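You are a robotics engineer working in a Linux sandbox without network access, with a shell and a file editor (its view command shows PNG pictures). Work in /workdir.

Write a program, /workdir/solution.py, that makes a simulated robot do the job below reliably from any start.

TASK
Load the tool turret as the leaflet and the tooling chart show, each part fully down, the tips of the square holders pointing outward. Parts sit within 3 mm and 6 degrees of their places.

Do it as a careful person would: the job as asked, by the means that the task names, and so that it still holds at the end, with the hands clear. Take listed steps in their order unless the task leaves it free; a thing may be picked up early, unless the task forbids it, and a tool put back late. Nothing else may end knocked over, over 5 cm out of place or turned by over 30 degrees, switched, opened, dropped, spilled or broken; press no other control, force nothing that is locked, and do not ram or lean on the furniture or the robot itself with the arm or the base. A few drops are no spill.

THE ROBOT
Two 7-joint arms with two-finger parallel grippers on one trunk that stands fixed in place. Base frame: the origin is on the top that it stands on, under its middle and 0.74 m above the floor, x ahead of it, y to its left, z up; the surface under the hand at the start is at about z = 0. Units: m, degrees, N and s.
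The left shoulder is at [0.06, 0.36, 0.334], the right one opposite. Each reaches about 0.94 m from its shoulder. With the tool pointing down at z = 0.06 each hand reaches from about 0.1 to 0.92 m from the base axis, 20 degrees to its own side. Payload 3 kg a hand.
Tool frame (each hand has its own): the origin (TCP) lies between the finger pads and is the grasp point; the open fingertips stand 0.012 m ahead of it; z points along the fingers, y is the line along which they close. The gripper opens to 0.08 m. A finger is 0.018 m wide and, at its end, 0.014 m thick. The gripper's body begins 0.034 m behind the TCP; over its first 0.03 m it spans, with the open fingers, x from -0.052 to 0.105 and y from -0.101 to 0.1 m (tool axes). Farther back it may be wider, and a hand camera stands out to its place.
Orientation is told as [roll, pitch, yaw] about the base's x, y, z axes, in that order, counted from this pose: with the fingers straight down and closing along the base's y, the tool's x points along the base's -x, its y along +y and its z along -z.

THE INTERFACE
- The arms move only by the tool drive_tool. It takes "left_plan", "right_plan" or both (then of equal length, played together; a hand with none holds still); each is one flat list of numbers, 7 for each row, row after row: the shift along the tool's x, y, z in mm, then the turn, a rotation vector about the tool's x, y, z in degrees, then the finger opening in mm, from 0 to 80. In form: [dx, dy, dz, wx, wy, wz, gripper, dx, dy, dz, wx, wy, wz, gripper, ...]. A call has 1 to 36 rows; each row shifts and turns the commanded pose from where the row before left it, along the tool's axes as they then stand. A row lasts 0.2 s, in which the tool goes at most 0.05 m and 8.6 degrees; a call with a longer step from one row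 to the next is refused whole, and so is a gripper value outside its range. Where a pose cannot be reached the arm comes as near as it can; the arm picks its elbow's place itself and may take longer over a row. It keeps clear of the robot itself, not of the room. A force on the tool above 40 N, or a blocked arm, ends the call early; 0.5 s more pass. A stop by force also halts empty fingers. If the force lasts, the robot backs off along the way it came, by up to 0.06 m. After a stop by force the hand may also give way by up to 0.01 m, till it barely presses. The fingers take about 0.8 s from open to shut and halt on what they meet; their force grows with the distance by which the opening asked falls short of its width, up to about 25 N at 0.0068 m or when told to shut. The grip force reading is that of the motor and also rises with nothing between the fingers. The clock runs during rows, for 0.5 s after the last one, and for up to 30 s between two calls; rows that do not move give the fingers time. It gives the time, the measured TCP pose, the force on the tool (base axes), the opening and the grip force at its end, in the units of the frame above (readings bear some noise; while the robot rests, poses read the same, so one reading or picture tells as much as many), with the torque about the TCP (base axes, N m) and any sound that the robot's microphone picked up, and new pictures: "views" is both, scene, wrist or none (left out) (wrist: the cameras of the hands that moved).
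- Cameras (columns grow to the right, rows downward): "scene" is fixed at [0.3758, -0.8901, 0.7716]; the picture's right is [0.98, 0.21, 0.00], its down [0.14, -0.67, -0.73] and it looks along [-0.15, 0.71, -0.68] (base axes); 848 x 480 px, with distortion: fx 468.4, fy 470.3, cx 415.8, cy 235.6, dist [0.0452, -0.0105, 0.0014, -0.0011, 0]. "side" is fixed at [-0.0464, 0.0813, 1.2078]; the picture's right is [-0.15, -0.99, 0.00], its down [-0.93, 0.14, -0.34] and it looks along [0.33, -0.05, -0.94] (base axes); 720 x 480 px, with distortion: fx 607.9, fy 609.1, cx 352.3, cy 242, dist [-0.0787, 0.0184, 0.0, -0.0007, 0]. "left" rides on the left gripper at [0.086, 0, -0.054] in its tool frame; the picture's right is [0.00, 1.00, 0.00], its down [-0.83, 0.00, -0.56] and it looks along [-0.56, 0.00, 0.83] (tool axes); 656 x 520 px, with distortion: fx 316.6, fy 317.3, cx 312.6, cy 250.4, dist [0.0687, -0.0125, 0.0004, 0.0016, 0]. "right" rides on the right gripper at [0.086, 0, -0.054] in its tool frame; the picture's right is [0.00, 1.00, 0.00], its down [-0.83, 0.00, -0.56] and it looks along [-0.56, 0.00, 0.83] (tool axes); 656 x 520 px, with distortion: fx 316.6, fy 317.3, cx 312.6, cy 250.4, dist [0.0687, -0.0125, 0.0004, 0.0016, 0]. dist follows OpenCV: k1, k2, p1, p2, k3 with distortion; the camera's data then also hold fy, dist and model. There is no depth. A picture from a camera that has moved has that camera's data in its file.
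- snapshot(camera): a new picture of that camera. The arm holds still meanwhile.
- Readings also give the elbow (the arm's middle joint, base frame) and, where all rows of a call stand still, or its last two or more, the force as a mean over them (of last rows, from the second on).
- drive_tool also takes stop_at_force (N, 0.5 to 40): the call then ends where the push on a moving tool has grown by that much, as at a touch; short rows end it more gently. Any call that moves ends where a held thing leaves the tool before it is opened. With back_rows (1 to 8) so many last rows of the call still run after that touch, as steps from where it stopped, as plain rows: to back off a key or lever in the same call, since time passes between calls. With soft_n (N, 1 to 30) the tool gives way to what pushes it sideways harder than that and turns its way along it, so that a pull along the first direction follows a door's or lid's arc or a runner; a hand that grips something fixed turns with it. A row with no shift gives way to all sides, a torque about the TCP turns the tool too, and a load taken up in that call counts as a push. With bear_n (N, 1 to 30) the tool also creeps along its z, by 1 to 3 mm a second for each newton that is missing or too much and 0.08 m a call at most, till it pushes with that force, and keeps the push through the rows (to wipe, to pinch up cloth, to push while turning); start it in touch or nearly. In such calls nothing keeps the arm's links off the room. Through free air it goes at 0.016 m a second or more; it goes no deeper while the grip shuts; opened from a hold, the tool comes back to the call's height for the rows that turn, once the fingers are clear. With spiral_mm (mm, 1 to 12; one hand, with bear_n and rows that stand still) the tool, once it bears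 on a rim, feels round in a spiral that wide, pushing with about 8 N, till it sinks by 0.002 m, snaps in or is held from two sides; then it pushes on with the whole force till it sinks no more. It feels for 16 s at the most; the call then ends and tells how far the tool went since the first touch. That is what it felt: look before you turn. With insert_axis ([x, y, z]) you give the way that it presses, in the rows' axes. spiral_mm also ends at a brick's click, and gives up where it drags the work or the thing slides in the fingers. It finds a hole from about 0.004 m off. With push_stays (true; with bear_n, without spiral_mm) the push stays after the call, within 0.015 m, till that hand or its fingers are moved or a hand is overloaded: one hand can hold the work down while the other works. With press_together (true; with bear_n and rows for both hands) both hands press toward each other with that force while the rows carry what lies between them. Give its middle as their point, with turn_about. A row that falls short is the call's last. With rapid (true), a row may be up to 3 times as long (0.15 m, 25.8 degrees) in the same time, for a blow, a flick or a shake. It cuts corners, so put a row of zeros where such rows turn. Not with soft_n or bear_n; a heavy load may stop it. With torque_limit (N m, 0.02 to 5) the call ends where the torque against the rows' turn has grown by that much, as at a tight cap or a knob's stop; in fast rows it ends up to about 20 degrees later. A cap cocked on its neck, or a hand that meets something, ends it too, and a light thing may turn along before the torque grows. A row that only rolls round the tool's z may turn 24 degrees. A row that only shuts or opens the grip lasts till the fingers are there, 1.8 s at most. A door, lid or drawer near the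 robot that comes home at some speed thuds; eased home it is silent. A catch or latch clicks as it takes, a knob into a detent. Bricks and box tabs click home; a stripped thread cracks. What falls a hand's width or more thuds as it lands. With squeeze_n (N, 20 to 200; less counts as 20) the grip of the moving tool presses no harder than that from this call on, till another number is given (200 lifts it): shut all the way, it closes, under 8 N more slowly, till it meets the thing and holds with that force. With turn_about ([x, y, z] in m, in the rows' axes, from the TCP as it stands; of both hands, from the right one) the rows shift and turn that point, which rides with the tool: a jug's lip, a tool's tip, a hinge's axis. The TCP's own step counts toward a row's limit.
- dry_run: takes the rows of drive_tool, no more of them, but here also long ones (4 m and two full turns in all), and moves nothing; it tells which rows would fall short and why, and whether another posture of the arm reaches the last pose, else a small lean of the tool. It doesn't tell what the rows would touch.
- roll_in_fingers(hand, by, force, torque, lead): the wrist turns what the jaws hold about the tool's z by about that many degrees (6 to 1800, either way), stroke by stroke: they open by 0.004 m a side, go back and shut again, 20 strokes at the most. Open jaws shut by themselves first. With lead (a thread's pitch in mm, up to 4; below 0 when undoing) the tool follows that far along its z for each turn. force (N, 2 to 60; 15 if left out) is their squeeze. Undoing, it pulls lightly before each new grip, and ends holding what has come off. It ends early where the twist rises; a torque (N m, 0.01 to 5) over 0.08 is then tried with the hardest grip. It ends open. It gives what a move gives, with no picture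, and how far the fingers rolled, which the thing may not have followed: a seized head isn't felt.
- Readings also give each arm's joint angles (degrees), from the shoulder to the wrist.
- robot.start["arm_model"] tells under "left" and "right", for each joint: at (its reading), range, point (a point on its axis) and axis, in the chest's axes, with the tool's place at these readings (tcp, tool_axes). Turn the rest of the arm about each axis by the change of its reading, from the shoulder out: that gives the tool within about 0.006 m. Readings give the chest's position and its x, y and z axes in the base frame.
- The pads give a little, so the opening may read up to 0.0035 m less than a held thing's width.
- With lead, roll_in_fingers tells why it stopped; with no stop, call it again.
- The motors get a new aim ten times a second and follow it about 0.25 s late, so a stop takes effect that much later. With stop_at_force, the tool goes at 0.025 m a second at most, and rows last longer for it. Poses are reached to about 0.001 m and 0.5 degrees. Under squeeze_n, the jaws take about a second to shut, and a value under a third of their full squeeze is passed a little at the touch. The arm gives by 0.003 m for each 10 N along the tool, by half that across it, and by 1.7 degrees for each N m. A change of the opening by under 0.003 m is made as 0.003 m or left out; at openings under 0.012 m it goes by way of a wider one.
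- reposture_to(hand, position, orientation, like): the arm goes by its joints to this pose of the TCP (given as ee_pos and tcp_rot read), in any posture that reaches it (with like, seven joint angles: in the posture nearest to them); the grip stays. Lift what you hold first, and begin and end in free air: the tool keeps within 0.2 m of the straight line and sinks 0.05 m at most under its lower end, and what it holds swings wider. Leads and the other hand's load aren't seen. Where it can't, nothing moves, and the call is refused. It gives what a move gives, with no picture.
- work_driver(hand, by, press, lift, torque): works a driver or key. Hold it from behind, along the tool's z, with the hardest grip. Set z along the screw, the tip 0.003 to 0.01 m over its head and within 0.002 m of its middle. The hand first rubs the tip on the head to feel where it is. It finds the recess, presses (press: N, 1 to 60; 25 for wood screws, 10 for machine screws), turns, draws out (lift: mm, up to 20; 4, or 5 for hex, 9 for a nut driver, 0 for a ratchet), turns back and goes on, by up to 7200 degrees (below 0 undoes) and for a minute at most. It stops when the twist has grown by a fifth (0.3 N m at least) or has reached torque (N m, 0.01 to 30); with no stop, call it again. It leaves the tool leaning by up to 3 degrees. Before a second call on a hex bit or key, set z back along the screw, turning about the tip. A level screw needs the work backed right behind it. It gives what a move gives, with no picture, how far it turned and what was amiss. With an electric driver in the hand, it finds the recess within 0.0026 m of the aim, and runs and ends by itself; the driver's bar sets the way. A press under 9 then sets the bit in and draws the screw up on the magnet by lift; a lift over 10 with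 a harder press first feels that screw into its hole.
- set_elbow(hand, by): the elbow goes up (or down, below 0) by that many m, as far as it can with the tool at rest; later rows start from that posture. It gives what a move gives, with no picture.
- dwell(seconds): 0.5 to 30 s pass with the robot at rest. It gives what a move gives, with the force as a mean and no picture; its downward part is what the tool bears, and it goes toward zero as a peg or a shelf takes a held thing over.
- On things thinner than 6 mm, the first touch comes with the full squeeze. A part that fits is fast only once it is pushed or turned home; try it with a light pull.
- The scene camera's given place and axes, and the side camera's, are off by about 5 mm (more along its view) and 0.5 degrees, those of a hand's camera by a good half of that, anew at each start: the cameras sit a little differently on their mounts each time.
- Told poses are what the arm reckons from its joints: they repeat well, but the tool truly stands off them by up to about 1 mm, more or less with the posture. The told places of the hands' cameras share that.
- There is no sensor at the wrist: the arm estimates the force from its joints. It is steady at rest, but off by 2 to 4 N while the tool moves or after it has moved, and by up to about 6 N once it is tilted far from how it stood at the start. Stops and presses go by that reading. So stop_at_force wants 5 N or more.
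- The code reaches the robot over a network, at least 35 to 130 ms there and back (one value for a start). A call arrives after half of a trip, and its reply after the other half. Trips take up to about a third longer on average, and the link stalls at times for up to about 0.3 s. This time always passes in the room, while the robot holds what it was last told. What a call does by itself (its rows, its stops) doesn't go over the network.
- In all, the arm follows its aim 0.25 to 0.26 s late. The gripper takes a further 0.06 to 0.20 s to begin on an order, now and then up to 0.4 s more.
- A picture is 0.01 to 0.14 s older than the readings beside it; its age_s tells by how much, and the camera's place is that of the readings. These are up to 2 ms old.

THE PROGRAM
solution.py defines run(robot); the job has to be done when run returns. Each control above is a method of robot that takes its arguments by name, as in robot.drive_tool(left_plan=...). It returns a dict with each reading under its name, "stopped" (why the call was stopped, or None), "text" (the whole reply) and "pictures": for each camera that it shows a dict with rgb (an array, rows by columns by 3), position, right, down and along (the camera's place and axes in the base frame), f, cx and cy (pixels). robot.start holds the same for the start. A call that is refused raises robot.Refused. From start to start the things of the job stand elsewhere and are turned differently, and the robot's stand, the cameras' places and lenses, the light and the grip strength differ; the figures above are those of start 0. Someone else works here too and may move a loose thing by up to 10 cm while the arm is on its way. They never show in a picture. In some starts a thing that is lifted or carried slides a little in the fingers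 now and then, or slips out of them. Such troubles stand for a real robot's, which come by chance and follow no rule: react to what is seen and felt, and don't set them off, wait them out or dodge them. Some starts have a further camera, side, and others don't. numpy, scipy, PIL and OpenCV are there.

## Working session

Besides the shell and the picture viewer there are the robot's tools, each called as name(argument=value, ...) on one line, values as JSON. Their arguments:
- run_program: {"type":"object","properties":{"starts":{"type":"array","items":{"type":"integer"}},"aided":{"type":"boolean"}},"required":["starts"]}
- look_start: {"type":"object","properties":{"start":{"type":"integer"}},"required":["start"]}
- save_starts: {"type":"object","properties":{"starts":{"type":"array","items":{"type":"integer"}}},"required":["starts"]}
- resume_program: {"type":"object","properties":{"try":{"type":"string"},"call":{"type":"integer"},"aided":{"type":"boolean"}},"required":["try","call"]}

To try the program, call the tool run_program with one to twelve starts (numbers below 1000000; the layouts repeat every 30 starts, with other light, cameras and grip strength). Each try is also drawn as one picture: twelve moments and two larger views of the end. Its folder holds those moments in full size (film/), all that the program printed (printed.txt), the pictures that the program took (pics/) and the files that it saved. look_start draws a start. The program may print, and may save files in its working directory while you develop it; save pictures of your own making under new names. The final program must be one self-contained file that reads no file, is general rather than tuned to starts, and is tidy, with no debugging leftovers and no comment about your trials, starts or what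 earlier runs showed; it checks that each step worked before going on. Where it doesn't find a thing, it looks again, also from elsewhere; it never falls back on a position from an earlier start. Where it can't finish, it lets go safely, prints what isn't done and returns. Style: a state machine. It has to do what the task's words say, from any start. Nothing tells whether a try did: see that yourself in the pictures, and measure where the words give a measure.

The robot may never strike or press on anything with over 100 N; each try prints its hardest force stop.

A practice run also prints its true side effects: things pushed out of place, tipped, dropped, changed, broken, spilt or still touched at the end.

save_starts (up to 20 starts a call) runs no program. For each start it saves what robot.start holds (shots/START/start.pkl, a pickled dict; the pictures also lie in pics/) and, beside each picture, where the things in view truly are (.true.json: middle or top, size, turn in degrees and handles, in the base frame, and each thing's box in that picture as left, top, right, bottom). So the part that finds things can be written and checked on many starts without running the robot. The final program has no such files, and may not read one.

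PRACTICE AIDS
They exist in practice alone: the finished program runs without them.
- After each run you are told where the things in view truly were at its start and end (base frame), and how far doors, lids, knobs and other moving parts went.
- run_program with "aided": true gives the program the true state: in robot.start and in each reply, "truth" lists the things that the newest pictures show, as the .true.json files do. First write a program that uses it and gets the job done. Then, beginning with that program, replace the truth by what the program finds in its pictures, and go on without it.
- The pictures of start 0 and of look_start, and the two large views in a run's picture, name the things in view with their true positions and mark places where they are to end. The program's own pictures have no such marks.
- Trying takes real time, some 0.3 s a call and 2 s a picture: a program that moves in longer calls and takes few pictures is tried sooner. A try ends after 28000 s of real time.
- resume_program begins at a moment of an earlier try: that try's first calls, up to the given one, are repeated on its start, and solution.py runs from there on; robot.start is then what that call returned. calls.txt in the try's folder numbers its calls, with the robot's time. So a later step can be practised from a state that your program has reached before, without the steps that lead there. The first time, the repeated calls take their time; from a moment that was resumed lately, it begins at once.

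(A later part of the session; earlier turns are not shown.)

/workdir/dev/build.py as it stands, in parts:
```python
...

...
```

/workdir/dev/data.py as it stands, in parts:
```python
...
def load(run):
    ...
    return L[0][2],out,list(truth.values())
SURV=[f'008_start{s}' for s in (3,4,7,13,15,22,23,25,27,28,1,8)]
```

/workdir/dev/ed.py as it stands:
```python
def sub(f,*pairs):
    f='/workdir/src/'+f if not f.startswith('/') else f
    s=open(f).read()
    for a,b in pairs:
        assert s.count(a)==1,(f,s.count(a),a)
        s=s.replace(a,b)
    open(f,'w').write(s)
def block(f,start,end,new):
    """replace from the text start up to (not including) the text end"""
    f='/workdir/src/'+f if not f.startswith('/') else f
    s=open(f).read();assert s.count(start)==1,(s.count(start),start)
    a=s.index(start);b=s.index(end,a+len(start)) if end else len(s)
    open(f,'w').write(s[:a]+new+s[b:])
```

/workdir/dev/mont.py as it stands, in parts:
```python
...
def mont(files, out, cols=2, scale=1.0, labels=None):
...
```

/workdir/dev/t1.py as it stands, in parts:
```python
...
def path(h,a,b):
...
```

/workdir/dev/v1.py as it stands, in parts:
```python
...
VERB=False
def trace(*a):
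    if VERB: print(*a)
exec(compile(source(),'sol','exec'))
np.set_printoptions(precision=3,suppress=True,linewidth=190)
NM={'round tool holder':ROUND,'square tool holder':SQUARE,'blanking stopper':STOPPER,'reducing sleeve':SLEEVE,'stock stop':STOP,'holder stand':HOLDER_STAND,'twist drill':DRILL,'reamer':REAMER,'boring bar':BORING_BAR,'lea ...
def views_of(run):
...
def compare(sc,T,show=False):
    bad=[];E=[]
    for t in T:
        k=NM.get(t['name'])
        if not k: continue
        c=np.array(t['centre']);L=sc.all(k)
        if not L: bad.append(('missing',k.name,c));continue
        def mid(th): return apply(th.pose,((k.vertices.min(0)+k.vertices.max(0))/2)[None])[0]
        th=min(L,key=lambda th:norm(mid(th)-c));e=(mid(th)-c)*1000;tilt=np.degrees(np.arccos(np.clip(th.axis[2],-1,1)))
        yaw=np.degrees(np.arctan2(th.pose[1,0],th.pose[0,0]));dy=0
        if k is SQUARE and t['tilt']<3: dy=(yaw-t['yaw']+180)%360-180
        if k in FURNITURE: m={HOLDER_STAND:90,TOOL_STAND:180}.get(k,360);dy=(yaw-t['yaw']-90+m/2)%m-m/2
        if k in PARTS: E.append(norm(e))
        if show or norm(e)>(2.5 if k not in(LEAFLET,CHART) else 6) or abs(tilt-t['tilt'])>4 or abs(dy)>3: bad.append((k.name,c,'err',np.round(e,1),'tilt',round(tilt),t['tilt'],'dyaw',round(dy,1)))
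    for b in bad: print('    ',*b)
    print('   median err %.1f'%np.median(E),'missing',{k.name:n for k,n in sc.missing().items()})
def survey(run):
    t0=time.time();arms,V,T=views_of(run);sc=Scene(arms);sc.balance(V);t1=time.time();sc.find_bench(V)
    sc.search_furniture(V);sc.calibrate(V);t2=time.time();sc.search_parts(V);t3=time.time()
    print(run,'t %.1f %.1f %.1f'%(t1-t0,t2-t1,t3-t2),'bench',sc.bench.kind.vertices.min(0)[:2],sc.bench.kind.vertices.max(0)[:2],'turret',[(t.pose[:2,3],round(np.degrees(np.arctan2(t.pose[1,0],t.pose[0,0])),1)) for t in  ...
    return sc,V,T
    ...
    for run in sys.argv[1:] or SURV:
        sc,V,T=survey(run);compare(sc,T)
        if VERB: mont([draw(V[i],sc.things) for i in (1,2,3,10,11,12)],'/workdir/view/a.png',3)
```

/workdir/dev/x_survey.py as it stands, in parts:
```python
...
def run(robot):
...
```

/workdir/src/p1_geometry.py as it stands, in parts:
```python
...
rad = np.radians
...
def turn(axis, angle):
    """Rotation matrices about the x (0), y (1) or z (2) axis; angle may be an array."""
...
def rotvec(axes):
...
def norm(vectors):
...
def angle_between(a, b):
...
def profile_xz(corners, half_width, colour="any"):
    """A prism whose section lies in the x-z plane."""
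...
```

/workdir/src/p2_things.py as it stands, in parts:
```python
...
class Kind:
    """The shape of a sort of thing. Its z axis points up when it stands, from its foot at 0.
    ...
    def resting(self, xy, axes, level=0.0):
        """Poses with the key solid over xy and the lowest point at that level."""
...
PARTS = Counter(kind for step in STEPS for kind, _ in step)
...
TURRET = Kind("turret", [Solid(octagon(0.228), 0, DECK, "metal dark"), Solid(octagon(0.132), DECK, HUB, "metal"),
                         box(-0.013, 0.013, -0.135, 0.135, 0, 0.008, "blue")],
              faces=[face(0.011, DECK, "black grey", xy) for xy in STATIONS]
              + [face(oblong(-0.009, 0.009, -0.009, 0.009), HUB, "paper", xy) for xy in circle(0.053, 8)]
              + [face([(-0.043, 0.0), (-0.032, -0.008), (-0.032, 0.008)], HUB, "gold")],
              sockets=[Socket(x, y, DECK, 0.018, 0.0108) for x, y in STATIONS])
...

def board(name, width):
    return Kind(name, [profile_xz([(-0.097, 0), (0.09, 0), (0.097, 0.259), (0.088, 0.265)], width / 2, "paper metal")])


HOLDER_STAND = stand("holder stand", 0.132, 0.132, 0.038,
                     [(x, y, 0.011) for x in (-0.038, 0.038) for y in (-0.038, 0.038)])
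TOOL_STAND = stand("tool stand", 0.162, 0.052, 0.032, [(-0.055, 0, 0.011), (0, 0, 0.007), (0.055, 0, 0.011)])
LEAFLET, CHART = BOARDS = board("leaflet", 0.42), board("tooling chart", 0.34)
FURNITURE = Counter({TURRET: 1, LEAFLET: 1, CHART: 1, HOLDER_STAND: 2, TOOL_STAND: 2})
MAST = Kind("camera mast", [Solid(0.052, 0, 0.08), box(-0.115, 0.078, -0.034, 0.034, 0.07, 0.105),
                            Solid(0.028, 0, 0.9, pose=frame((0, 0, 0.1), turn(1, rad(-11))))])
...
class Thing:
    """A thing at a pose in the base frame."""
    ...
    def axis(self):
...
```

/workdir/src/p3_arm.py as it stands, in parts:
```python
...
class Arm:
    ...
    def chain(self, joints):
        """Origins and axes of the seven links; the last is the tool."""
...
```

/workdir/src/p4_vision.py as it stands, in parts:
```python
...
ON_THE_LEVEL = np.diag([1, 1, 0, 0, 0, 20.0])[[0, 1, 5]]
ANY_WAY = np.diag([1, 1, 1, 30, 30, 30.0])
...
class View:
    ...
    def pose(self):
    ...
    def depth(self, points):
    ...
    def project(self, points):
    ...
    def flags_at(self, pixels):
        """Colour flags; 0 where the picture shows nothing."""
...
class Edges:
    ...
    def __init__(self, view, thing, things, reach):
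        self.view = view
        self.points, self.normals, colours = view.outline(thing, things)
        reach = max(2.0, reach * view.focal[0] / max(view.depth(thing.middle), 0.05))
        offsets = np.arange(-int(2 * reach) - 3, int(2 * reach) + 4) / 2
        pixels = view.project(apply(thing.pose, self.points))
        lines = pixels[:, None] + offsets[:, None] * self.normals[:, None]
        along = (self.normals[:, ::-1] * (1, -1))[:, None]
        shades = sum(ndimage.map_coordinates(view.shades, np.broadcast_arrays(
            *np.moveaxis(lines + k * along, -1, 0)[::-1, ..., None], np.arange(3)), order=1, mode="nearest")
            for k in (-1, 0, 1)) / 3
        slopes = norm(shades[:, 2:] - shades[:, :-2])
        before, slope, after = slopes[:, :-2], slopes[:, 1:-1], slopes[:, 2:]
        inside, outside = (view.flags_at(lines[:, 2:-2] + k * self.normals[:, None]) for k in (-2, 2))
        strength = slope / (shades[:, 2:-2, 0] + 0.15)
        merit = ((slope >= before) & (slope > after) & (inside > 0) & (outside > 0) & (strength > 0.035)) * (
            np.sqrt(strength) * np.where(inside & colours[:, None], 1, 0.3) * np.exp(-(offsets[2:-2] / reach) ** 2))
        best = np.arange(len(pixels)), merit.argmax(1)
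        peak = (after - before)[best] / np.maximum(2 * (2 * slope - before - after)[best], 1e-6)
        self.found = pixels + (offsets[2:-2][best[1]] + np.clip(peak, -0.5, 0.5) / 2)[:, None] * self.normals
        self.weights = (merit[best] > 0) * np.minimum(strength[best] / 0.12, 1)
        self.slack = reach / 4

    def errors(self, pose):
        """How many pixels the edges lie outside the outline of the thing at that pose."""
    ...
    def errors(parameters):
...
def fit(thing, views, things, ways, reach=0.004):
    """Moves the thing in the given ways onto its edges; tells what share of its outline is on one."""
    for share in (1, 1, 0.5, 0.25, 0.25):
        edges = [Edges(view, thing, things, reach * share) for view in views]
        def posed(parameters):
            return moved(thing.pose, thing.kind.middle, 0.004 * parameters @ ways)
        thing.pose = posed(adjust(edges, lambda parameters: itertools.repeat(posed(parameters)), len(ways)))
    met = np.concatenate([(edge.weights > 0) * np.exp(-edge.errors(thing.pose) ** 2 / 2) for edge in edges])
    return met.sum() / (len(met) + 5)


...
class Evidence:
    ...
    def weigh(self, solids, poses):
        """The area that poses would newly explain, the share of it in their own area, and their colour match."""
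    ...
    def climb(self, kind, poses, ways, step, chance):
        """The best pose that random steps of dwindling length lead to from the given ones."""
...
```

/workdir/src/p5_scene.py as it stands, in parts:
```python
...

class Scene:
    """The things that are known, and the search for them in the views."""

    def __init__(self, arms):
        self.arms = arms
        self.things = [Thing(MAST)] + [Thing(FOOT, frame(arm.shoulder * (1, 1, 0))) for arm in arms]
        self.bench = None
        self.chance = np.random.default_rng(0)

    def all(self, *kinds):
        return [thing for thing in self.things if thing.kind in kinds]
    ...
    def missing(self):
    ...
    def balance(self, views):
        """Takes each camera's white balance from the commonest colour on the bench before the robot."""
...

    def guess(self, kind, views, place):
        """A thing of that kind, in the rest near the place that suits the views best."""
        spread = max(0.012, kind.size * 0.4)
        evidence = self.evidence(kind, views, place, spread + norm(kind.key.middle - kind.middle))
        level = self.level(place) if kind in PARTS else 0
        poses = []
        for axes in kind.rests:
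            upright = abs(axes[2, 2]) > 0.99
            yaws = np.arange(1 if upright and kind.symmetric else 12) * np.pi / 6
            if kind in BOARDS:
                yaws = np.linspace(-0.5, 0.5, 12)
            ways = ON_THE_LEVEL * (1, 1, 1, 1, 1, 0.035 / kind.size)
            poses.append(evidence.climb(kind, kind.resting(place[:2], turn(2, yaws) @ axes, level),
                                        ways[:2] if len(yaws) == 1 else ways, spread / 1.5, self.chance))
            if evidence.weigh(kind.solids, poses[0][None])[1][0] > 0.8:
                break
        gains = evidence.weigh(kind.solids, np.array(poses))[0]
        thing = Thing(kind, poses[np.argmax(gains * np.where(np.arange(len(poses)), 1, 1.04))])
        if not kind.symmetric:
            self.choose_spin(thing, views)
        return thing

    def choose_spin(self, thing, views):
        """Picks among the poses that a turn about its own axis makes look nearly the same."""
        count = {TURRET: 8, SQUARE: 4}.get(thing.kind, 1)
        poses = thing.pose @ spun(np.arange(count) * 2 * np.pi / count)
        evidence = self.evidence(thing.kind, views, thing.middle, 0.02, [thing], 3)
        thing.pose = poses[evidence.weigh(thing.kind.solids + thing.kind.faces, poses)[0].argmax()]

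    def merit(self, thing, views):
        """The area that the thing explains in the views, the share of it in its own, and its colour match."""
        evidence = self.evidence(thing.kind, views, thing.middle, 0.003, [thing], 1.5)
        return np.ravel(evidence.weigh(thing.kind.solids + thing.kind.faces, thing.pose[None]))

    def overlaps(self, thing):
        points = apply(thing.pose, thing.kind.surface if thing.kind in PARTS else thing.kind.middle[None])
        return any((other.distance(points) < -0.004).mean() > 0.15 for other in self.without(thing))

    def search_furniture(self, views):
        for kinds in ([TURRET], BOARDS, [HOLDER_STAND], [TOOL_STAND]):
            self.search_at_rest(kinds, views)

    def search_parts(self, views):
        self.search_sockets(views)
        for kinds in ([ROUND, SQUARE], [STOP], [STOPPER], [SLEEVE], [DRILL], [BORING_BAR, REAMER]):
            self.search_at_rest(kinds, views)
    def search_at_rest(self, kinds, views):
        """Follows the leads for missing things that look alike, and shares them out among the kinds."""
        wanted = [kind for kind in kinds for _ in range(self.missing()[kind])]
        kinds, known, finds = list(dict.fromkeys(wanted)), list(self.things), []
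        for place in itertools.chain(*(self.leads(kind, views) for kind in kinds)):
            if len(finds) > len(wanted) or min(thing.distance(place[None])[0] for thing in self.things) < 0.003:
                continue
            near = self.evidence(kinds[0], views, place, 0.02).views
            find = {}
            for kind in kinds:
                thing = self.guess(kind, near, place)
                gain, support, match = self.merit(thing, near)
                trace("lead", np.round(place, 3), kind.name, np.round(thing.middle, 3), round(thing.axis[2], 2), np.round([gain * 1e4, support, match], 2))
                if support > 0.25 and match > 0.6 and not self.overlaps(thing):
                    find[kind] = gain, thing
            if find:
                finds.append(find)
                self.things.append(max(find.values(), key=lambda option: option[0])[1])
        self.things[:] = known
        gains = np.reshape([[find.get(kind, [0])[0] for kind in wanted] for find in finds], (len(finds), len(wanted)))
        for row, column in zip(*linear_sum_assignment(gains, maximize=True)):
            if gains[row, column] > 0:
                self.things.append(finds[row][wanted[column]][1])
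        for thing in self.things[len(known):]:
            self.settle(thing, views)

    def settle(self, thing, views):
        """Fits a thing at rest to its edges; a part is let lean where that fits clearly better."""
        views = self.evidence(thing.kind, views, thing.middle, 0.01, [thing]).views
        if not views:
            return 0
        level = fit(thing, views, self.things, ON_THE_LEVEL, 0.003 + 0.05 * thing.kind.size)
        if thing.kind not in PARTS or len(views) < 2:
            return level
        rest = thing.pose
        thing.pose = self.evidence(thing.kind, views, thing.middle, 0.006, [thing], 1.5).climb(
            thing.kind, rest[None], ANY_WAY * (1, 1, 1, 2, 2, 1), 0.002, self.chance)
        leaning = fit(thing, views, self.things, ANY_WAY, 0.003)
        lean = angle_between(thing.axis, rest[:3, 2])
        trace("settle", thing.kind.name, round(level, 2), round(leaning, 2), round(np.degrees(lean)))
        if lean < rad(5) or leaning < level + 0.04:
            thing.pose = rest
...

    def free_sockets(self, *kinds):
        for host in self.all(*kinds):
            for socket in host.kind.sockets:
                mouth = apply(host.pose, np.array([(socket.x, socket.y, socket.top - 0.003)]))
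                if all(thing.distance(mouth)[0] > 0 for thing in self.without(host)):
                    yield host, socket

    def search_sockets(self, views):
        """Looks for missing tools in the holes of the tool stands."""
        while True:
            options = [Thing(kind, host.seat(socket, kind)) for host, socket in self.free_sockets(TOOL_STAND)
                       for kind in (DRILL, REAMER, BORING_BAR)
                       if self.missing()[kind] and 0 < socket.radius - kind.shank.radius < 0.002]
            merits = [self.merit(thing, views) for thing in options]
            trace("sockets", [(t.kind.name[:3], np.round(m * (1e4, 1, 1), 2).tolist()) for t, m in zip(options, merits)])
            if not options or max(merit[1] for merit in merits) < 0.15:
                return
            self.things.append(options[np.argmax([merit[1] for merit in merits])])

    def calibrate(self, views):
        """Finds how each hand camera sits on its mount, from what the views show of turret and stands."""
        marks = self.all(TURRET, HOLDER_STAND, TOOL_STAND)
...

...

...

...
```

```bash
cd /workdir/dev; python - <<'EOF'
from ed import *
sub('/workdir/dev/data.py',("SURV=[f'008_start{s}' for s in (3,4,7,13,15,22,23,25,27,28,1,8)]","SURV=[os.path.basename(f) for p in ('008','009','010') for f in sorted(glob.glob(f'/workdir/runs/{p}_*'))]"))
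sub('/workdir/dev/v1.py',("        sc,V,T=survey(run);compare(sc,T)\n","        sc,V,T=survey(run);compare(sc,T)\n        pickle.dump(([(t.kind.name,t.pose) for t in sc.things],sc.bench.kind.vertices,T),open(f'/workdir/dev/scenes/{int(run.split(\"start\")[1])%30}.pkl','wb'))\n"),
("""sc.bench.kind.vertices.min(0)[:2],sc.bench.kind.vertices.max(0)[:2],'turret',[(t.pose[:2,3],round(np.degrees(np.arctan2(t.pose[1,0],t.pose[0,0])),1)) for t in sc.all(TURRET)],*[np.round(np.r_[a.mount[:3,3]*1000,np.degrees(rotvec(a.mount[:3,:3]))],1) for a in arms])""","""'turret',*[(t.pose[:2,3],round(float(np.degrees(np.arctan2(t.pose[1,0],t.pose[0,0]))),1)) for t in sc.all(TURRET)],end=' ')"""),("'bench',",""),
("""    for b in bad: print('    ',*b)
    print('   median err %.1f'%np.median(E),'missing',{k.name:n for k,n in sc.missing().items()})""","""    print('median err %.1f'%np.median(E),{k.name:n for k,n in sc.missing().items()})
    for b in bad: print('    ',*b)"""))
EOF
mkdir -p scenes; cat > all.sh <<'EOF'
#!/bin/bash
# run a script over all surveys on two processes
cd /workdir/dev; export OMP_NUM_THREADS=1 OPENBLAS_NUM_THREADS=1
R=($(python -c "from data import SURV;print(*SURV)")); n=$(( ${#R[@]} / 2 ))
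python $1 ${R[@]:0:$n} > /tmp/a.txt 2>&1 & python $1 ${R[@]:$n} > /tmp/b.txt 2>&1; wait; cat /tmp/a.txt /tmp/b.txt
EOF
chmod +x all.sh; ./all.sh v1.py
```

```text
008_start1 t 0.8 5.0 22.7 turret (array([ 0.34, -0.  ]), -0.0) median err 0.7 {}
008_start13 t 0.9 4.9 22.0 turret (array([ 0.341, -0.201]), -0.0) median err 1.3 {}
     leaflet [ 0.631 -0.145  0.133] err [ -28.2 -358.1   -0.5] tilt 0 0 dyaw -14.8
     tooling chart [ 0.597 -0.547  0.133] err [ 36.3 449.3  -0.5] tilt 0 0 dyaw 3.3
008_start15 t 0.8 4.9 27.5 turret (array([ 0.34 , -0.001]), -0.0) median err 1.2 {}
     leaflet [0.63  0.128 0.133] err [ 3.  -8.5 -0.5] tilt 0 0 dyaw -0.5
008_start22 t 0.8 4.9 23.8 turret (array([ 0.34, -0.1 ]), -0.0) median err 0.7 {}
008_start23 t 0.8 5.5 18.8 turret (array([ 0.291, -0.001]), -0.1) median err 1.1 {}
     round holder [ 0.003 -0.185  0.034] err [-4.3 -4.1 12.6] tilt 168 0 dyaw 0
     red stopper [0.293 0.193 0.023] err [ 0.9 -1.1  1. ] tilt 18 159 dyaw 0
008_start25 t 0.8 5.5 28.1 turret (array([0.29 , 0.049]), -0.0) median err 1.2 {}
     twist drill [0.27  0.5   0.062] err [ 371.  -630.4  -56. ] tilt 90 0 dyaw 0
008_start27 t 0.7 5.6 26.0 turret (array([0.341, 0.099]), -0.1) median err 1.5 {}
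     square holder [ 0.365 -0.065  0.02 ] err [-11.2  -2.  -12. ] tilt 90 90 dyaw 0
     tooling chart [ 0.594 -0.352  0.133] err [ 5.9  6.  -0.5] tilt 0 0 dyaw 0.2
008_start28 t 0.9 5.1 22.6 turret (array([0.34, 0.2 ]), 0.0) median err 0.7 {}
     leaflet [0.656 0.241 0.133] err [ -16.2 -385.2   -0.5] tilt 0 0 dyaw -8.7
     tooling chart [ 0.629 -0.202  0.133] err [ 28.3 451.7  -0.5] tilt 0 0 dyaw 8.2
008_start3 t 0.8 5.7 25.8 turret (array([ 0.339, -0.1  ]), -0.0) median err 0.9 {}
     red stopper [0.206 0.072 0.022] err [-0.5  0.2  0. ] tilt 0 180 dyaw 0
     tooling chart [ 0.628 -0.552  0.133] err [-1.8 11.6 -0.5] tilt 0 0 dyaw -0.4
008_start4 t 0.7 5.2 25.1 turret (array([ 0.341, -0.   ]), -0.0) median err 0.8 {}
008_start7 t 0.7 5.2 19.9 turret (array([ 0.34 , -0.001]), -0.0) median err 1.0 {}
008_start8 t 0.8 5.3 25.2 turret (array([0.34 , 0.001]), 0.0) median err 0.9 {}
009_start10 t 0.8 6.2 24.6 turret (array([ 0.339, -0.099]), -0.1) median err 1.5 {}
     square holder [ 0.157 -0.239  0.033] err [-0.7  1.3 -2. ] tilt 0 0 dyaw -0.1
     leaflet [ 0.626 -0.015  0.133] err [ -32.  -413.    -0.5] tilt 0 0 dyaw 3.6
     tooling chart [ 0.597 -0.469  0.133] err [ 29.5 497.4  -0.5] tilt 0 0 dyaw -3.7
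009_start11 t 0.8 4.8 22.2 turret (array([ 0.34, -0.2 ]), 0.1) median err 0.8 {}
     tooling chart [ 0.646 -0.55   0.133] err [-1.2  9.7 -0.5] tilt 0 0 dyaw 0.9
009_start12 t 0.8 4.6 17.2 turret (array([ 0.34, -0.2 ]), 0.1) median err 0.8 {}
     round holder [ 0.462 -0.515  0.034] err [201.3 155.6 -14.5] tilt 90 0 dyaw 0
     leaflet [ 0.579 -0.184  0.133] err [ 103.5 -458.    -0.5] tilt 0 0 dyaw -2.8
     tooling chart [ 0.668 -0.615  0.133] err [-128.   466.2   -0.5] tilt 0 0 dyaw 3.2
009_start14 t 0.9 5.7 26.9 turret (array([0.29 , 0.001]), -0.1) median err 1.0 {}
009_start2 t 0.8 5.0 21.5 turret (array([ 0.34 , -0.199]), 0.0) median err 0.7 {}
     tooling chart [ 0.632 -0.599  0.133] err [-5.8  2.2 -0.5] tilt 0 0 dyaw 2.8
009_start30 t 0.7 5.2 24.4 turret (array([0.34, 0.  ]), -0.0) median err 0.7 {}
     tooling chart [ 0.644 -0.378  0.133] err [ 9.2 -0.8 -0.5] tilt 0 0 dyaw 0.5
009_start5 t 0.8 5.2 26.8 turret (array([0.291, 0.1  ]), 0.0) median err 1.0 {}
009_start6 t 0.8 5.0 34.9 turret (array([0.34, 0.2 ]), 0.1) median err 0.7 {'twist drill': 1}
     square holder [0.1   0.539 0.033] err [ -1.  -12.8 -10.6] tilt 83 0 dyaw 96.3
     missing twist drill [0.313 0.63  0.062]
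009_start9 t 0.9 5.1 22.7 turret (array([0.34 , 0.001]), 0.0) median err 0.9 {}
010_start16 t 0.8 5.9 30.6 turret (array([ 0.34, -0.1 ]), -0.0) median err 0.8 {'twist drill': 1}
     missing twist drill [0.335 0.288 0.062]
010_start17 t 0.7 5.2 32.3 turret (array([0.34, 0.2 ]), 0.0) median err 0.7 {'twist drill': 1}
     missing twist drill [0.33  0.609 0.062]
     tooling chart [ 0.65  -0.213  0.133] err [ 5.   7.9 -0.5] tilt 0 0 dyaw 0.3
010_start18 t 0.8 4.8 28.2 turret (array([0.29 , 0.251]), -0.0) median err 1.1 {'round holder': 1, 'twist drill': 1}
     round holder [0.186 0.164 0.034] err [215.6 185.1   0. ] tilt 0 0 dyaw 0
     missing twist drill [0.274 0.643 0.062]
     tooling chart [ 0.5   -0.234  0.133] err [ 4.7  5.2 -0.5] tilt 0 0 dyaw -0.1
010_start19 t 0.8 5.2 28.4 turret (array([0.34, 0.1 ]), -0.0) median err 0.6 {}
     twist drill [0.218 0.532 0.062] err [ 145.4 -154.9  -56. ] tilt 90 0 dyaw 0
     leaflet [0.647 0.162 0.133] err [ -51.4 -373.1   -0.5] tilt 0 0 dyaw 0.9
     tooling chart [ 0.598 -0.249  0.133] err [ 50.7 422.1  -0.5] tilt 0 0 dyaw -1.0
010_start20 t 0.8 5.4 31.8 turret (array([ 0.34, -0.1 ]), -0.0) median err 0.7 {}
     leaflet [ 0.607 -0.047  0.133] err [ 2.2 -6.1 -0.5] tilt 0 0 dyaw -0.9
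010_start21 t 0.7 5.1 20.4 turret (array([0.341, 0.201]), 0.1) median err 1.3 {}
     stock stop [0.434 0.069 0.034] err [2.5 0.1 0. ] tilt 0 0 dyaw 0
     leaflet [0.626 0.233 0.133] err [ 0.1 -6.8 -0.5] tilt 0 0 dyaw -0.5
010_start24 t 0.8 5.4 24.4 turret (array([ 0.341, -0.1  ]), -0.0) median err 0.7 {}
     leaflet [ 0.607 -0.087  0.133] err [ 2.6 -7.3 -0.5] tilt 0 0 dyaw -0.2
     tooling chart [ 0.593 -0.55   0.133] err [-13.2  -1.   -0.5] tilt 0 0 dyaw -6.2
010_start26 t 0.7 5.4 18.3 turret (array([ 0.34, -0.2 ]), -0.0) median err 0.7 {}
     leaflet [ 0.575 -0.094  0.133] err [-13.6   0.8  -0.5] tilt 0 0 dyaw -5.9
010_start29 t 0.7 4.9 19.7 turret (array([ 0.339, -0.1  ]), -0.0) median err 1.0 {}
```

```bash
cd /workdir/dev; cat > v3.py <<'EOF'
"""crop a true thing in the views of several runs; print its colours. usage: v3.py name run[:k] ..."""
from v1 import *
name=sys.argv[1];ims=[];lab=[]
for spec in sys.argv[2:]:
    run,_,k=spec.partition(':');arms,V,T=views_of(run);sc=Scene(arms);sc.balance(V)
    t=[t for t in T if t['name']==name];t=t[0] if not k else min(t,key=lambda t:abs(t['centre'][0]-float(k)));c=np.array(t['centre'])
    vs=sorted([v for v in V if v.depth(c)>0.05 and v.flags_at(v.project(c))],key=lambda v:v.depth(c))[:6]
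    for v in vs:
        u,w=v.project(c).astype(int);R=50
        im=cv2.copyMakeBorder(v.rgb[:,:,::-1],R,R,R,R,0)[w:w+2*R,u:u+2*R];ims.append(cv2.resize(im,None,fx=2.5,fy=2.5,interpolation=cv2.INTER_CUBIC));lab.append(run[9:])
    ims+= [ims[-1]*0]*(6-len(vs));lab+=['']*(6-len(vs))
    print(run,c,'white',arms[0].white,arms[1].white)
mont(ims,'/workdir/view/a.png',6,labels=lab)
EOF
python v3.py "twist drill" 010_start16 010_start18 009_start6 008_start25; python v1.py 010_start18 | grep -v "^settle" | cut -c1-200 | head -60
```

```text
010_start16 [0.335 0.288 0.062] white [77.664 83.    81.183] [76.469 82.    82.02 ]
010_start18 [0.274 0.643 0.062] white [94.391 89.    82.02 ] [89.612 90.    84.531]
009_start6 [0.313 0.63  0.062] white [81.248 86.    83.694] [ 95.586 102.     98.759]
008_start25 [0.27  0.5   0.062] white [76.469 82.    83.694] [83.638 90.    91.227]
lead [0.305 0.265 0.054] turret [0.286 0.254 0.033] 1.0 [3218.71    0.91    0.94]
lead [ 0.475 -0.29   0.054] turret [ 0.52  -0.249  0.033] 1.0 [1767.65    0.84    0.85]
lead [ 0.47  -0.28   0.054] leaflet [ 0.498 -0.257  0.132] 1.0 [1273.52    0.56    0.76]
lead [ 0.47  -0.28   0.054] tooling chart [ 0.502 -0.229  0.132] 1.0 [1739.1     0.77    0.86]
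lead [0.575 0.265 0.054] leaflet [0.551 0.286 0.132] 1.0 [1477.26    0.66    0.82]
lead [0.575 0.265 0.054] tooling chart [0.553 0.255 0.132] 1.0 [892.92   0.62   0.78]
lead [ 0.25  -0.025  0.036] holder stand [ 0.245 -0.024  0.019] 1.0 [1402.33    0.91    0.92]
lead [0.245 0.53  0.036] holder stand [0.245 0.53  0.019] 1.0 [1118.61    0.91    0.92]
lead [ 0.275 -0.135  0.03 ] tool stand [ 0.278 -0.144  0.016] 1.0 [709.41   0.85   0.87]
lead [0.265 0.635 0.03 ] tool stand [0.271 0.645 0.016] 1.0 [357.83   0.83   0.84]
sockets [('bor', [-35.92, -0.51, 0.36]), ('twi', [-29.55, -0.47, 0.02]), ('rea', [17.39, 0.48, 0.8]), ('bor', [-38.33, -0.57, 0.33]), ('bor', [-18.72, -0.54, 0.29]), ('twi', [-3.02, -0.07, 0.6]), ('re
sockets [('twi', [-29.55, -0.47, 0.02]), ('rea', [17.39, 0.48, 0.8]), ('twi', [-3.02, -0.07, 0.6]), ('rea', [-0.04, 0.03, 0.75])]
sockets [('twi', [-3.02, -0.07, 0.6])]
lead [ 0.43 -0.02  0.06] round holder [ 0.431 -0.018  0.034] 1.0 [49.93  0.56  0.79]
lead [ 0.43 -0.02  0.06] square holder [ 0.433 -0.006  0.02 ] 0.0 [27.74  0.26  0.74]
lead [0.405 0.35  0.06 ] round holder [0.401 0.348 0.034] 1.0 [71.57  0.69  0.88]
lead [0.405 0.35  0.06 ] square holder [0.4   0.348 0.031] 1.0 [-6.71  0.04  0.39]
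lead [0.54  0.64  0.044] round holder [0.534 0.642 0.034] 1.0 [36.95  0.66  0.85]
lead [0.54  0.64  0.044] square holder [0.543 0.654 0.02 ] 0.0 [26.02  0.36  0.77]
lead [0.185 0.165 0.044] round holder [0.185 0.165 0.02 ] 0.0 [32.95  0.41  0.86]
lead [0.185 0.165 0.044] square holder [0.188 0.163 0.02 ] 0.0 [36.32  0.4   0.85]
lead [0.29  0.615 0.012] round holder [0.3   0.599 0.02 ] 0.0 [10.47  0.17  0.77]
lead [0.29  0.615 0.012] square holder [0.295 0.591 0.02 ] 0.0 [-8.42 -0.04  0.57]
lead [0.1  0.57 0.06] round holder [0.069 0.574 0.034] -1.0 [21.39  0.31  0.54]
lead [0.1  0.57 0.06] square holder [0.079 0.577 0.031] 1.0 [63.78  0.54  0.75]
lead [0.24 0.08 0.06] round holder [0.238 0.085 0.034] -1.0 [23.86  0.39  0.5 ]
lead [0.24 0.08 0.06] square holder [0.241 0.083 0.031] 1.0 [101.68   0.8    0.87]
lead [0.29  0.61  0.012] round holder [0.305 0.6   0.02 ] 0.0 [10.32  0.16  0.76]
lead [0.29  0.61  0.012] square holder [0.29  0.591 0.02 ] 0.0 [-9.35 -0.05  0.57]
lead [ 0.41  -0.22   0.028] round holder [ 0.436 -0.228  0.02 ] 0.0 [10.12  0.33  0.97]
lead [ 0.41  -0.22   0.028] square holder [ 0.435 -0.229  0.02 ] 0.0 [9.68 0.33 0.98]
lead [ 0.42  -0.155  0.028] round holder [ 0.445 -0.149  0.02 ] 0.0 [9.63 0.31 0.97]
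lead [ 0.42  -0.155  0.028] square holder [ 0.441 -0.166  0.02 ] 0.0 [9.75 0.33 0.98]
lead [-0.02   0.9    0.012] round holder [-0.058  0.945  0.034] 1.0 [0. 0. 0.]
lead [-0.02   0.9    0.012] square holder [-0.046  0.955  0.031] 1.0 [0. 0. 0.]
lead [ 0.425 -0.115  0.028] round holder [ 0.446 -0.134  0.02 ] 0.0 [10.29  0.33  0.95]
lead [ 0.425 -0.115  0.028] square holder [ 0.445 -0.134  0.02 ] 0.0 [9.66 0.33 0.98]
lead [ 0.14  -0.185  0.06 ] stock stop [ 0.14  -0.187  0.034] 1.0 [59.49  0.75  0.92]
lead [ 0.705 -0.415  0.028] stock stop [ 0.702 -0.419  0.034] 1.0 [3.13 0.18 0.89]
lead [ 0.675 -0.435  0.078] stock stop [ 0.701 -0.419  0.034] 1.0 [2.87 0.17 0.88]
lead [0.105 0.11  0.012] red stopper [0.107 0.109 0.022] 1.0 [50.88  0.94  0.94]
lead [0.175 0.72  0.012] red stopper [0.177 0.719 0.022] 1.0 [36.24  0.89  0.89]
lead [0.37  0.105 0.028] sleeve [0.366 0.102 0.019] 1.0 [38.62  0.89  0.89]
lead [0.435 0.695 0.028] sleeve [0.435 0.698 0.019] 1.0 [32.46  0.87  0.87]
lead [0.18 0.16 0.06] twist drill [0.221 0.177 0.006] 0.0 [10.56  0.47  0.66]
lead [0.295 0.615 0.012] twist drill [0.274 0.619 0.006] 0.0 [10.83  0.46  0.82]
lead [0.27  0.595 0.012] twist drill [0.272 0.618 0.006] 0.0 [10.96  0.45  0.82]
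lead [0.185 0.185 0.012] twist drill [0.222 0.177 0.006] 0.0 [8.68 0.37 0.6 ]
lead [0.3   0.595 0.012] twist drill [0.303 0.573 0.006] 0.0 [6.03 0.36 0.68]
lead [0.315 0.49  0.012] twist drill [0.31  0.532 0.006] 0.0 [20.46  0.71  0.85]
lead [0.315 0.52  0.012] twist drill [0.31  0.527 0.006] 0.0 [17.31  0.66  0.83]
lead [0.36  0.65  0.012] twist drill [0.301 0.615 0.006] 0.0 [2.59 0.14 0.54]
lead [0.22  0.595 0.012] twist drill [0.245 0.59  0.006] 0.0 [8.78 0.54 0.69]
lead [0.315 0.535 0.012] twist drill [0.311 0.536 0.006] 0.0 [18.4   0.6   0.81]
lead [0.245 0.595 0.012] twist drill [0.267 0.618 0.006] 0.0 [11.25  0.48  0.84]
010_start18 t 0.7 4.5 27.3 turret (array([0.29 , 0.251]), -0.0) median err 1.1 {'round holder': 1, 'twist drill': 1}
     round holder [0.186 0.164 0.034] err [215.6 185.1   0. ] tilt 0 0 dyaw 0
     missing twist drill [0.274 0.643 0.062]
     tooling chart [ 0.5   -0.234  0.133] err [ 4.7  5.2 -0.5] tilt 0 0 dyaw -0.1
```

View /workdir/view/a.png

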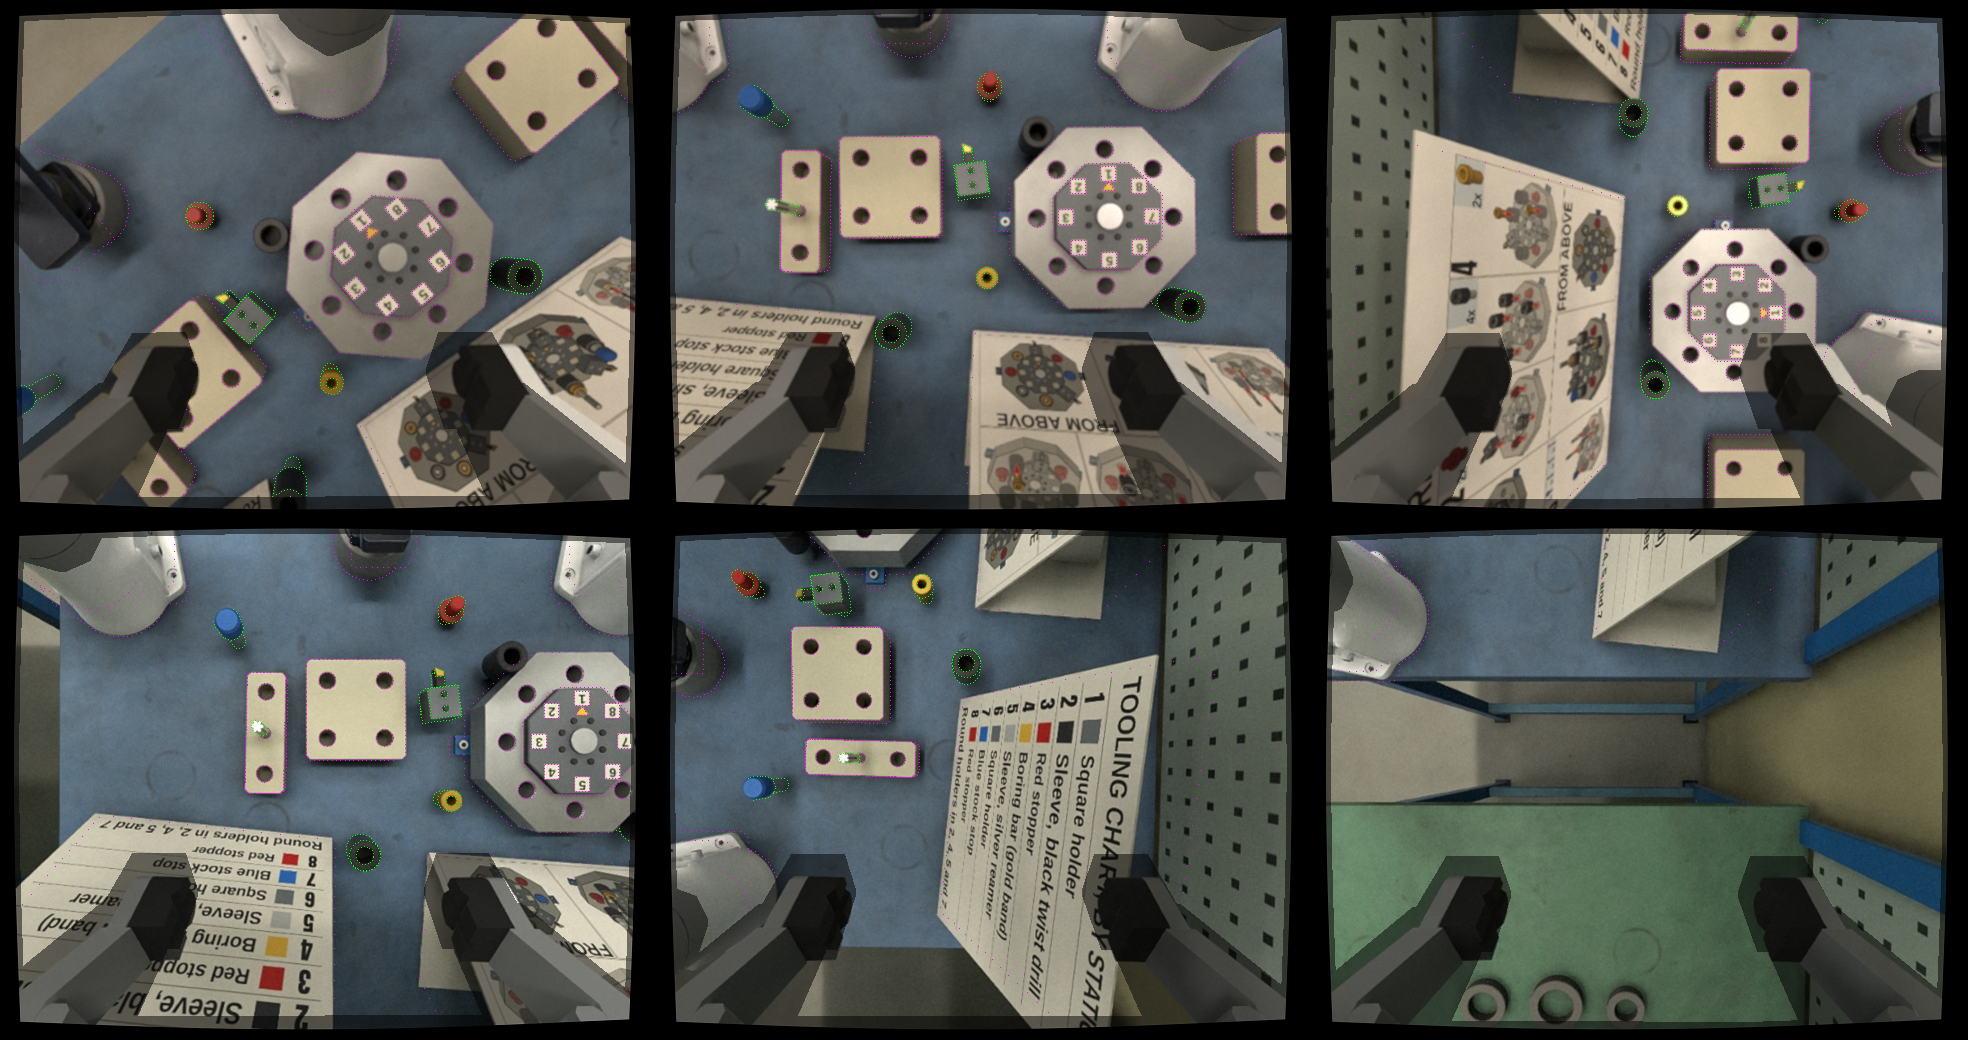

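```bash
cd /workdir/dev; python v3.py "twist drill" 010_start16 010_start18 009_start6 >/dev/null; cp ../view/a.png ../view/b.png
```

```text
(no output)
```

View /workdir/view/b.png

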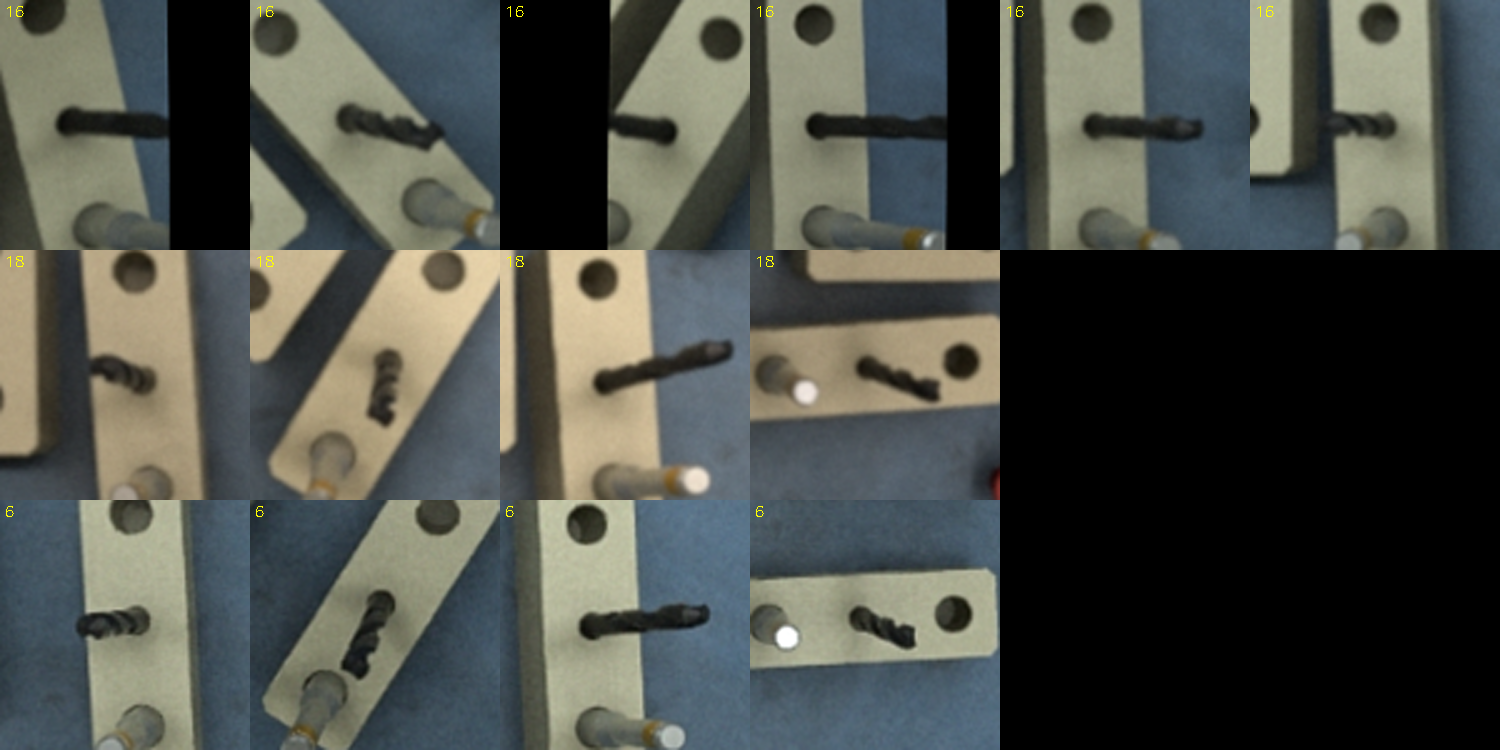

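```bash
cd /workdir/dev; cat > /tmp/e.py <<'EOF'
import sys;sys.path.insert(0,'/workdir/dev')
from ed import *
block('p2_things.py',"def board(name, width):","HOLDER_STAND = ",'''def board(name, width):
    return Kind(name, [profile_xz([(-0.097, 0.001), (-0.093, 0), (0.091, 0.263), (0.088, 0.265)], width / 2, "paper metal")])


def prop(board):
    """What holds a board up from behind."""
    return Kind("prop", [profile_xz([(-0.09, 0), (0.1, 0), (0.093, 0.26)], board.key.high - 0.002)])


''')
sub('p4_vision.py',
("""        merit = ((slope >= before) & (slope > after) & (inside > 0) & (outside > 0) & (strength > 0.035)) * (
            np.sqrt(strength) * np.where(inside & colours[:, None], 1, 0.3) * np.exp(-(offsets[2:-2] / reach) ** 2))
""","""        likeness = ((slope >= before) & (slope > after) & (inside > 0) & (outside > 0) & (strength > 0.035)
                    ) * np.where(inside & colours[:, None], 1, 0.3)
        merit = likeness * np.sqrt(strength) * np.exp(-(offsets[2:-2] / reach) ** 2)
"""),
("""        self.slack = reach / 4
""","""        self.likeness, self.slack = likeness[best], reach / 4
"""),
("(edge.weights > 0) * np.exp(-edge.errors(thing.pose) ** 2 / 2) for edge in edges])","edge.weights * edge.likeness * np.exp(-edge.errors(thing.pose) ** 2 / 2) for edge in edges])"))
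block('p5_scene.py',"    def guess(self","    def choose_spin",'''    def guesses(self, kind, views, place):
        """Things of that kind near the place, one for each way to rest that the colours speak for."""
        spread = max(0.012, kind.size * 0.4)
        evidence = self.evidence(kind, views, place, spread + norm(kind.key.middle - kind.middle))
        level = self.level(place) if kind in PARTS else 0
        poses = []
        for axes in kind.rests:
            upright = abs(axes[2, 2]) > 0.99
            yaws = np.arange(1 if upright and kind.symmetric else 12) * np.pi / 6
            if kind in BOARDS:
                yaws = np.linspace(-0.5, 0.5, 12)
            ways = ON_THE_LEVEL * (1, 1, 1, 1, 1, 0.035 / kind.size)
            poses.append(evidence.climb(kind, kind.resting(place[:2], turn(2, yaws) @ axes, level),
                                        ways[:2] if len(yaws) == 1 else ways, spread / 1.5, self.chance))
            if evidence.weigh(kind.solids, poses[0][None])[1][0] > 0.8:
                break
        gains, supports, _ = evidence.weigh(kind.solids, np.array(poses))
        things = [Thing(kind, pose) for pose, gain, support in zip(poses, gains, supports)
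                  if gain > 0.5 * gains.max() and support > 0.2]
        for thing in things:
            if not kind.symmetric:
                self.choose_spin(thing, views)
        return things

''')
block('p5_scene.py',"    def merit(self","    def overlaps",'''    def judge(self, thing, views, ways=ON_THE_LEVEL):
        """Fits the thing to its edges in the views, and tells how well they bear it out."""
        views = self.evidence(thing.kind, views, thing.middle, 0.01, [thing]).views
        if not views:
            return Verdict(0, 0, 0, 0)
        edges = fit(thing, views, self.things, ways, 0.003 + 0.05 * thing.kind.size)
        evidence = self.evidence(thing.kind, views, thing.middle, 0.003, [thing], 1.5)
        return Verdict(*np.ravel(evidence.weigh(thing.kind.solids + thing.kind.faces, thing.pose[None])), edges)

''')
block('p5_scene.py',"            find = {}\n","            if find:",'''            find = {}
            for thing in itertools.chain(*(self.guesses(kind, near, place) for kind in kinds)):
                verdict = self.judge(thing, near)
                trace("lead", thing, verdict)
                worth = verdict.gain * verdict.edges ** 2 * (1.1 if thing.axis[2] > 0.99 else 1)
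                if verdict.convincing and not self.overlaps(thing) and worth > find.get(thing.kind, [0])[0]:
                    find[thing.kind] = worth, thing
''')
block('p5_scene.py',"        for thing in self.things[len(known):]:","    def free_sockets",'''        for thing in self.things[len(known):]:
            self.settle(thing, views)

    def settle(self, thing, views):
        """Fits a thing at rest to its edges; a part is let lean where that fits clearly better."""
        level, rest = self.judge(thing, views), thing.pose
        evidence = self.evidence(thing.kind, views, thing.middle, 0.006, [thing], 1.5)
        if thing.kind not in PARTS or len(evidence.views) < 2:
            return level
        thing.pose = evidence.climb(thing.kind, rest[None], ANY_WAY * (1, 1, 1, 2, 2, 1), 0.002, self.chance)
        leaning = self.judge(thing, views, ANY_WAY)
        trace("settle", thing, level, leaning)
        if angle_between(thing.axis, rest[:3, 2]) > rad(5) and leaning.edges > level.edges + 0.04:
            return leaning
        thing.pose = rest
        return level

''')
block('p5_scene.py',"            merits = [self.merit","    def calibrate",'''            verdicts = [self.judge(thing, views, 0.3 * ON_THE_LEVEL) for thing in options]
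            for t, v in zip(options, verdicts): trace("socket", t, v)
            merits = [verdict.match * verdict.edges for verdict in verdicts]
            if max(merits, default=0) < 0.2:
                return
            self.things.append(options[np.argmax(merits)])

''')
sub('p5_scene.py',('''

class Scene:''','''

class Verdict(namedtuple("Verdict", "gain support match edges")):
    """The area that a thing newly explains; the shares of its area that it does, and that have its colours;
    and the share of its outline that lies on edges."""

    @property
    def convincing(self):
        return self.support > 0.25 and self.match > 0.6 and self.edges > 0.2


class Scene:'''),
("""            self.search_at_rest(kinds, views)

    def search_parts""","""            self.search_at_rest(kinds, views)
        self.things[:] = [thing for thing in self.things if thing.kind.name != "prop"]
        self.things += [Thing(prop(board.kind), board.pose) for board in self.all(*BOARDS)]

    def search_parts"""))
sub('/workdir/dev/v1.py',("""def trace(*a):
    if VERB: print(*a)""","""LOG=[]
def trace(*a):
    a=[(x.kind.name,x.middle,round(float(x.axis[2]),2)) if isinstance(x,Thing) else np.array(x)*(1e4,1,1,1) if isinstance(x,Verdict) else x for x in a];LOG.append(a)
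    if VERB: print(*a)"""),("sc.bench.kind.vertices,T)","sc.bench.kind.vertices,T,list(LOG))"),("        if VERB: mont","        LOG.clear()\n        if VERB: mont"))
EOF
python /tmp/e.py; ./all.sh v1.py
cat > st.py <<'EOF'
from v1 import *
import collections
R=collections.defaultdict(list)
for s in range(30):
    _,_,T,L=pickle.load(open(f'scenes/{s}.pkl','rb'))
    for a in L:
        if a[0] not in('lead','socket'): continue
        n,m,z=a[1];c=[t for t in T if t['name'] in NM and NM[t['name']].name==n]
        if not c: continue
        t=min(c,key=lambda t:norm(t['centre']-m));d=norm(t['centre']-m)
        ok=d<(0.016 if n in('square holder','leaflet','tooling chart') else 0.005) and abs(abs(z)-abs(np.cos(rad(t['tilt']))))<0.15 and (z>-0.5 or t['tilt']>90)
        near=min(norm(t['centre']-m) for t in T)<0.03
        R[a[0],n,'true' if ok else 'wrong' if near else 'false'].append(a[2])
for k in sorted(R):
    v=np.array(R[k]);print('%-40s'%' '.join(k),len(v),*[np.round(np.percentile(v[:,i],(0,10,50) if k[2]=='true' else (50,90,100)),2) for i in (1,2,3)])
EOF
python st.py
```

```text
Still running in the background as job /tmp/bash_jobs.1000/1c5316b8167a (pid 3130).
```

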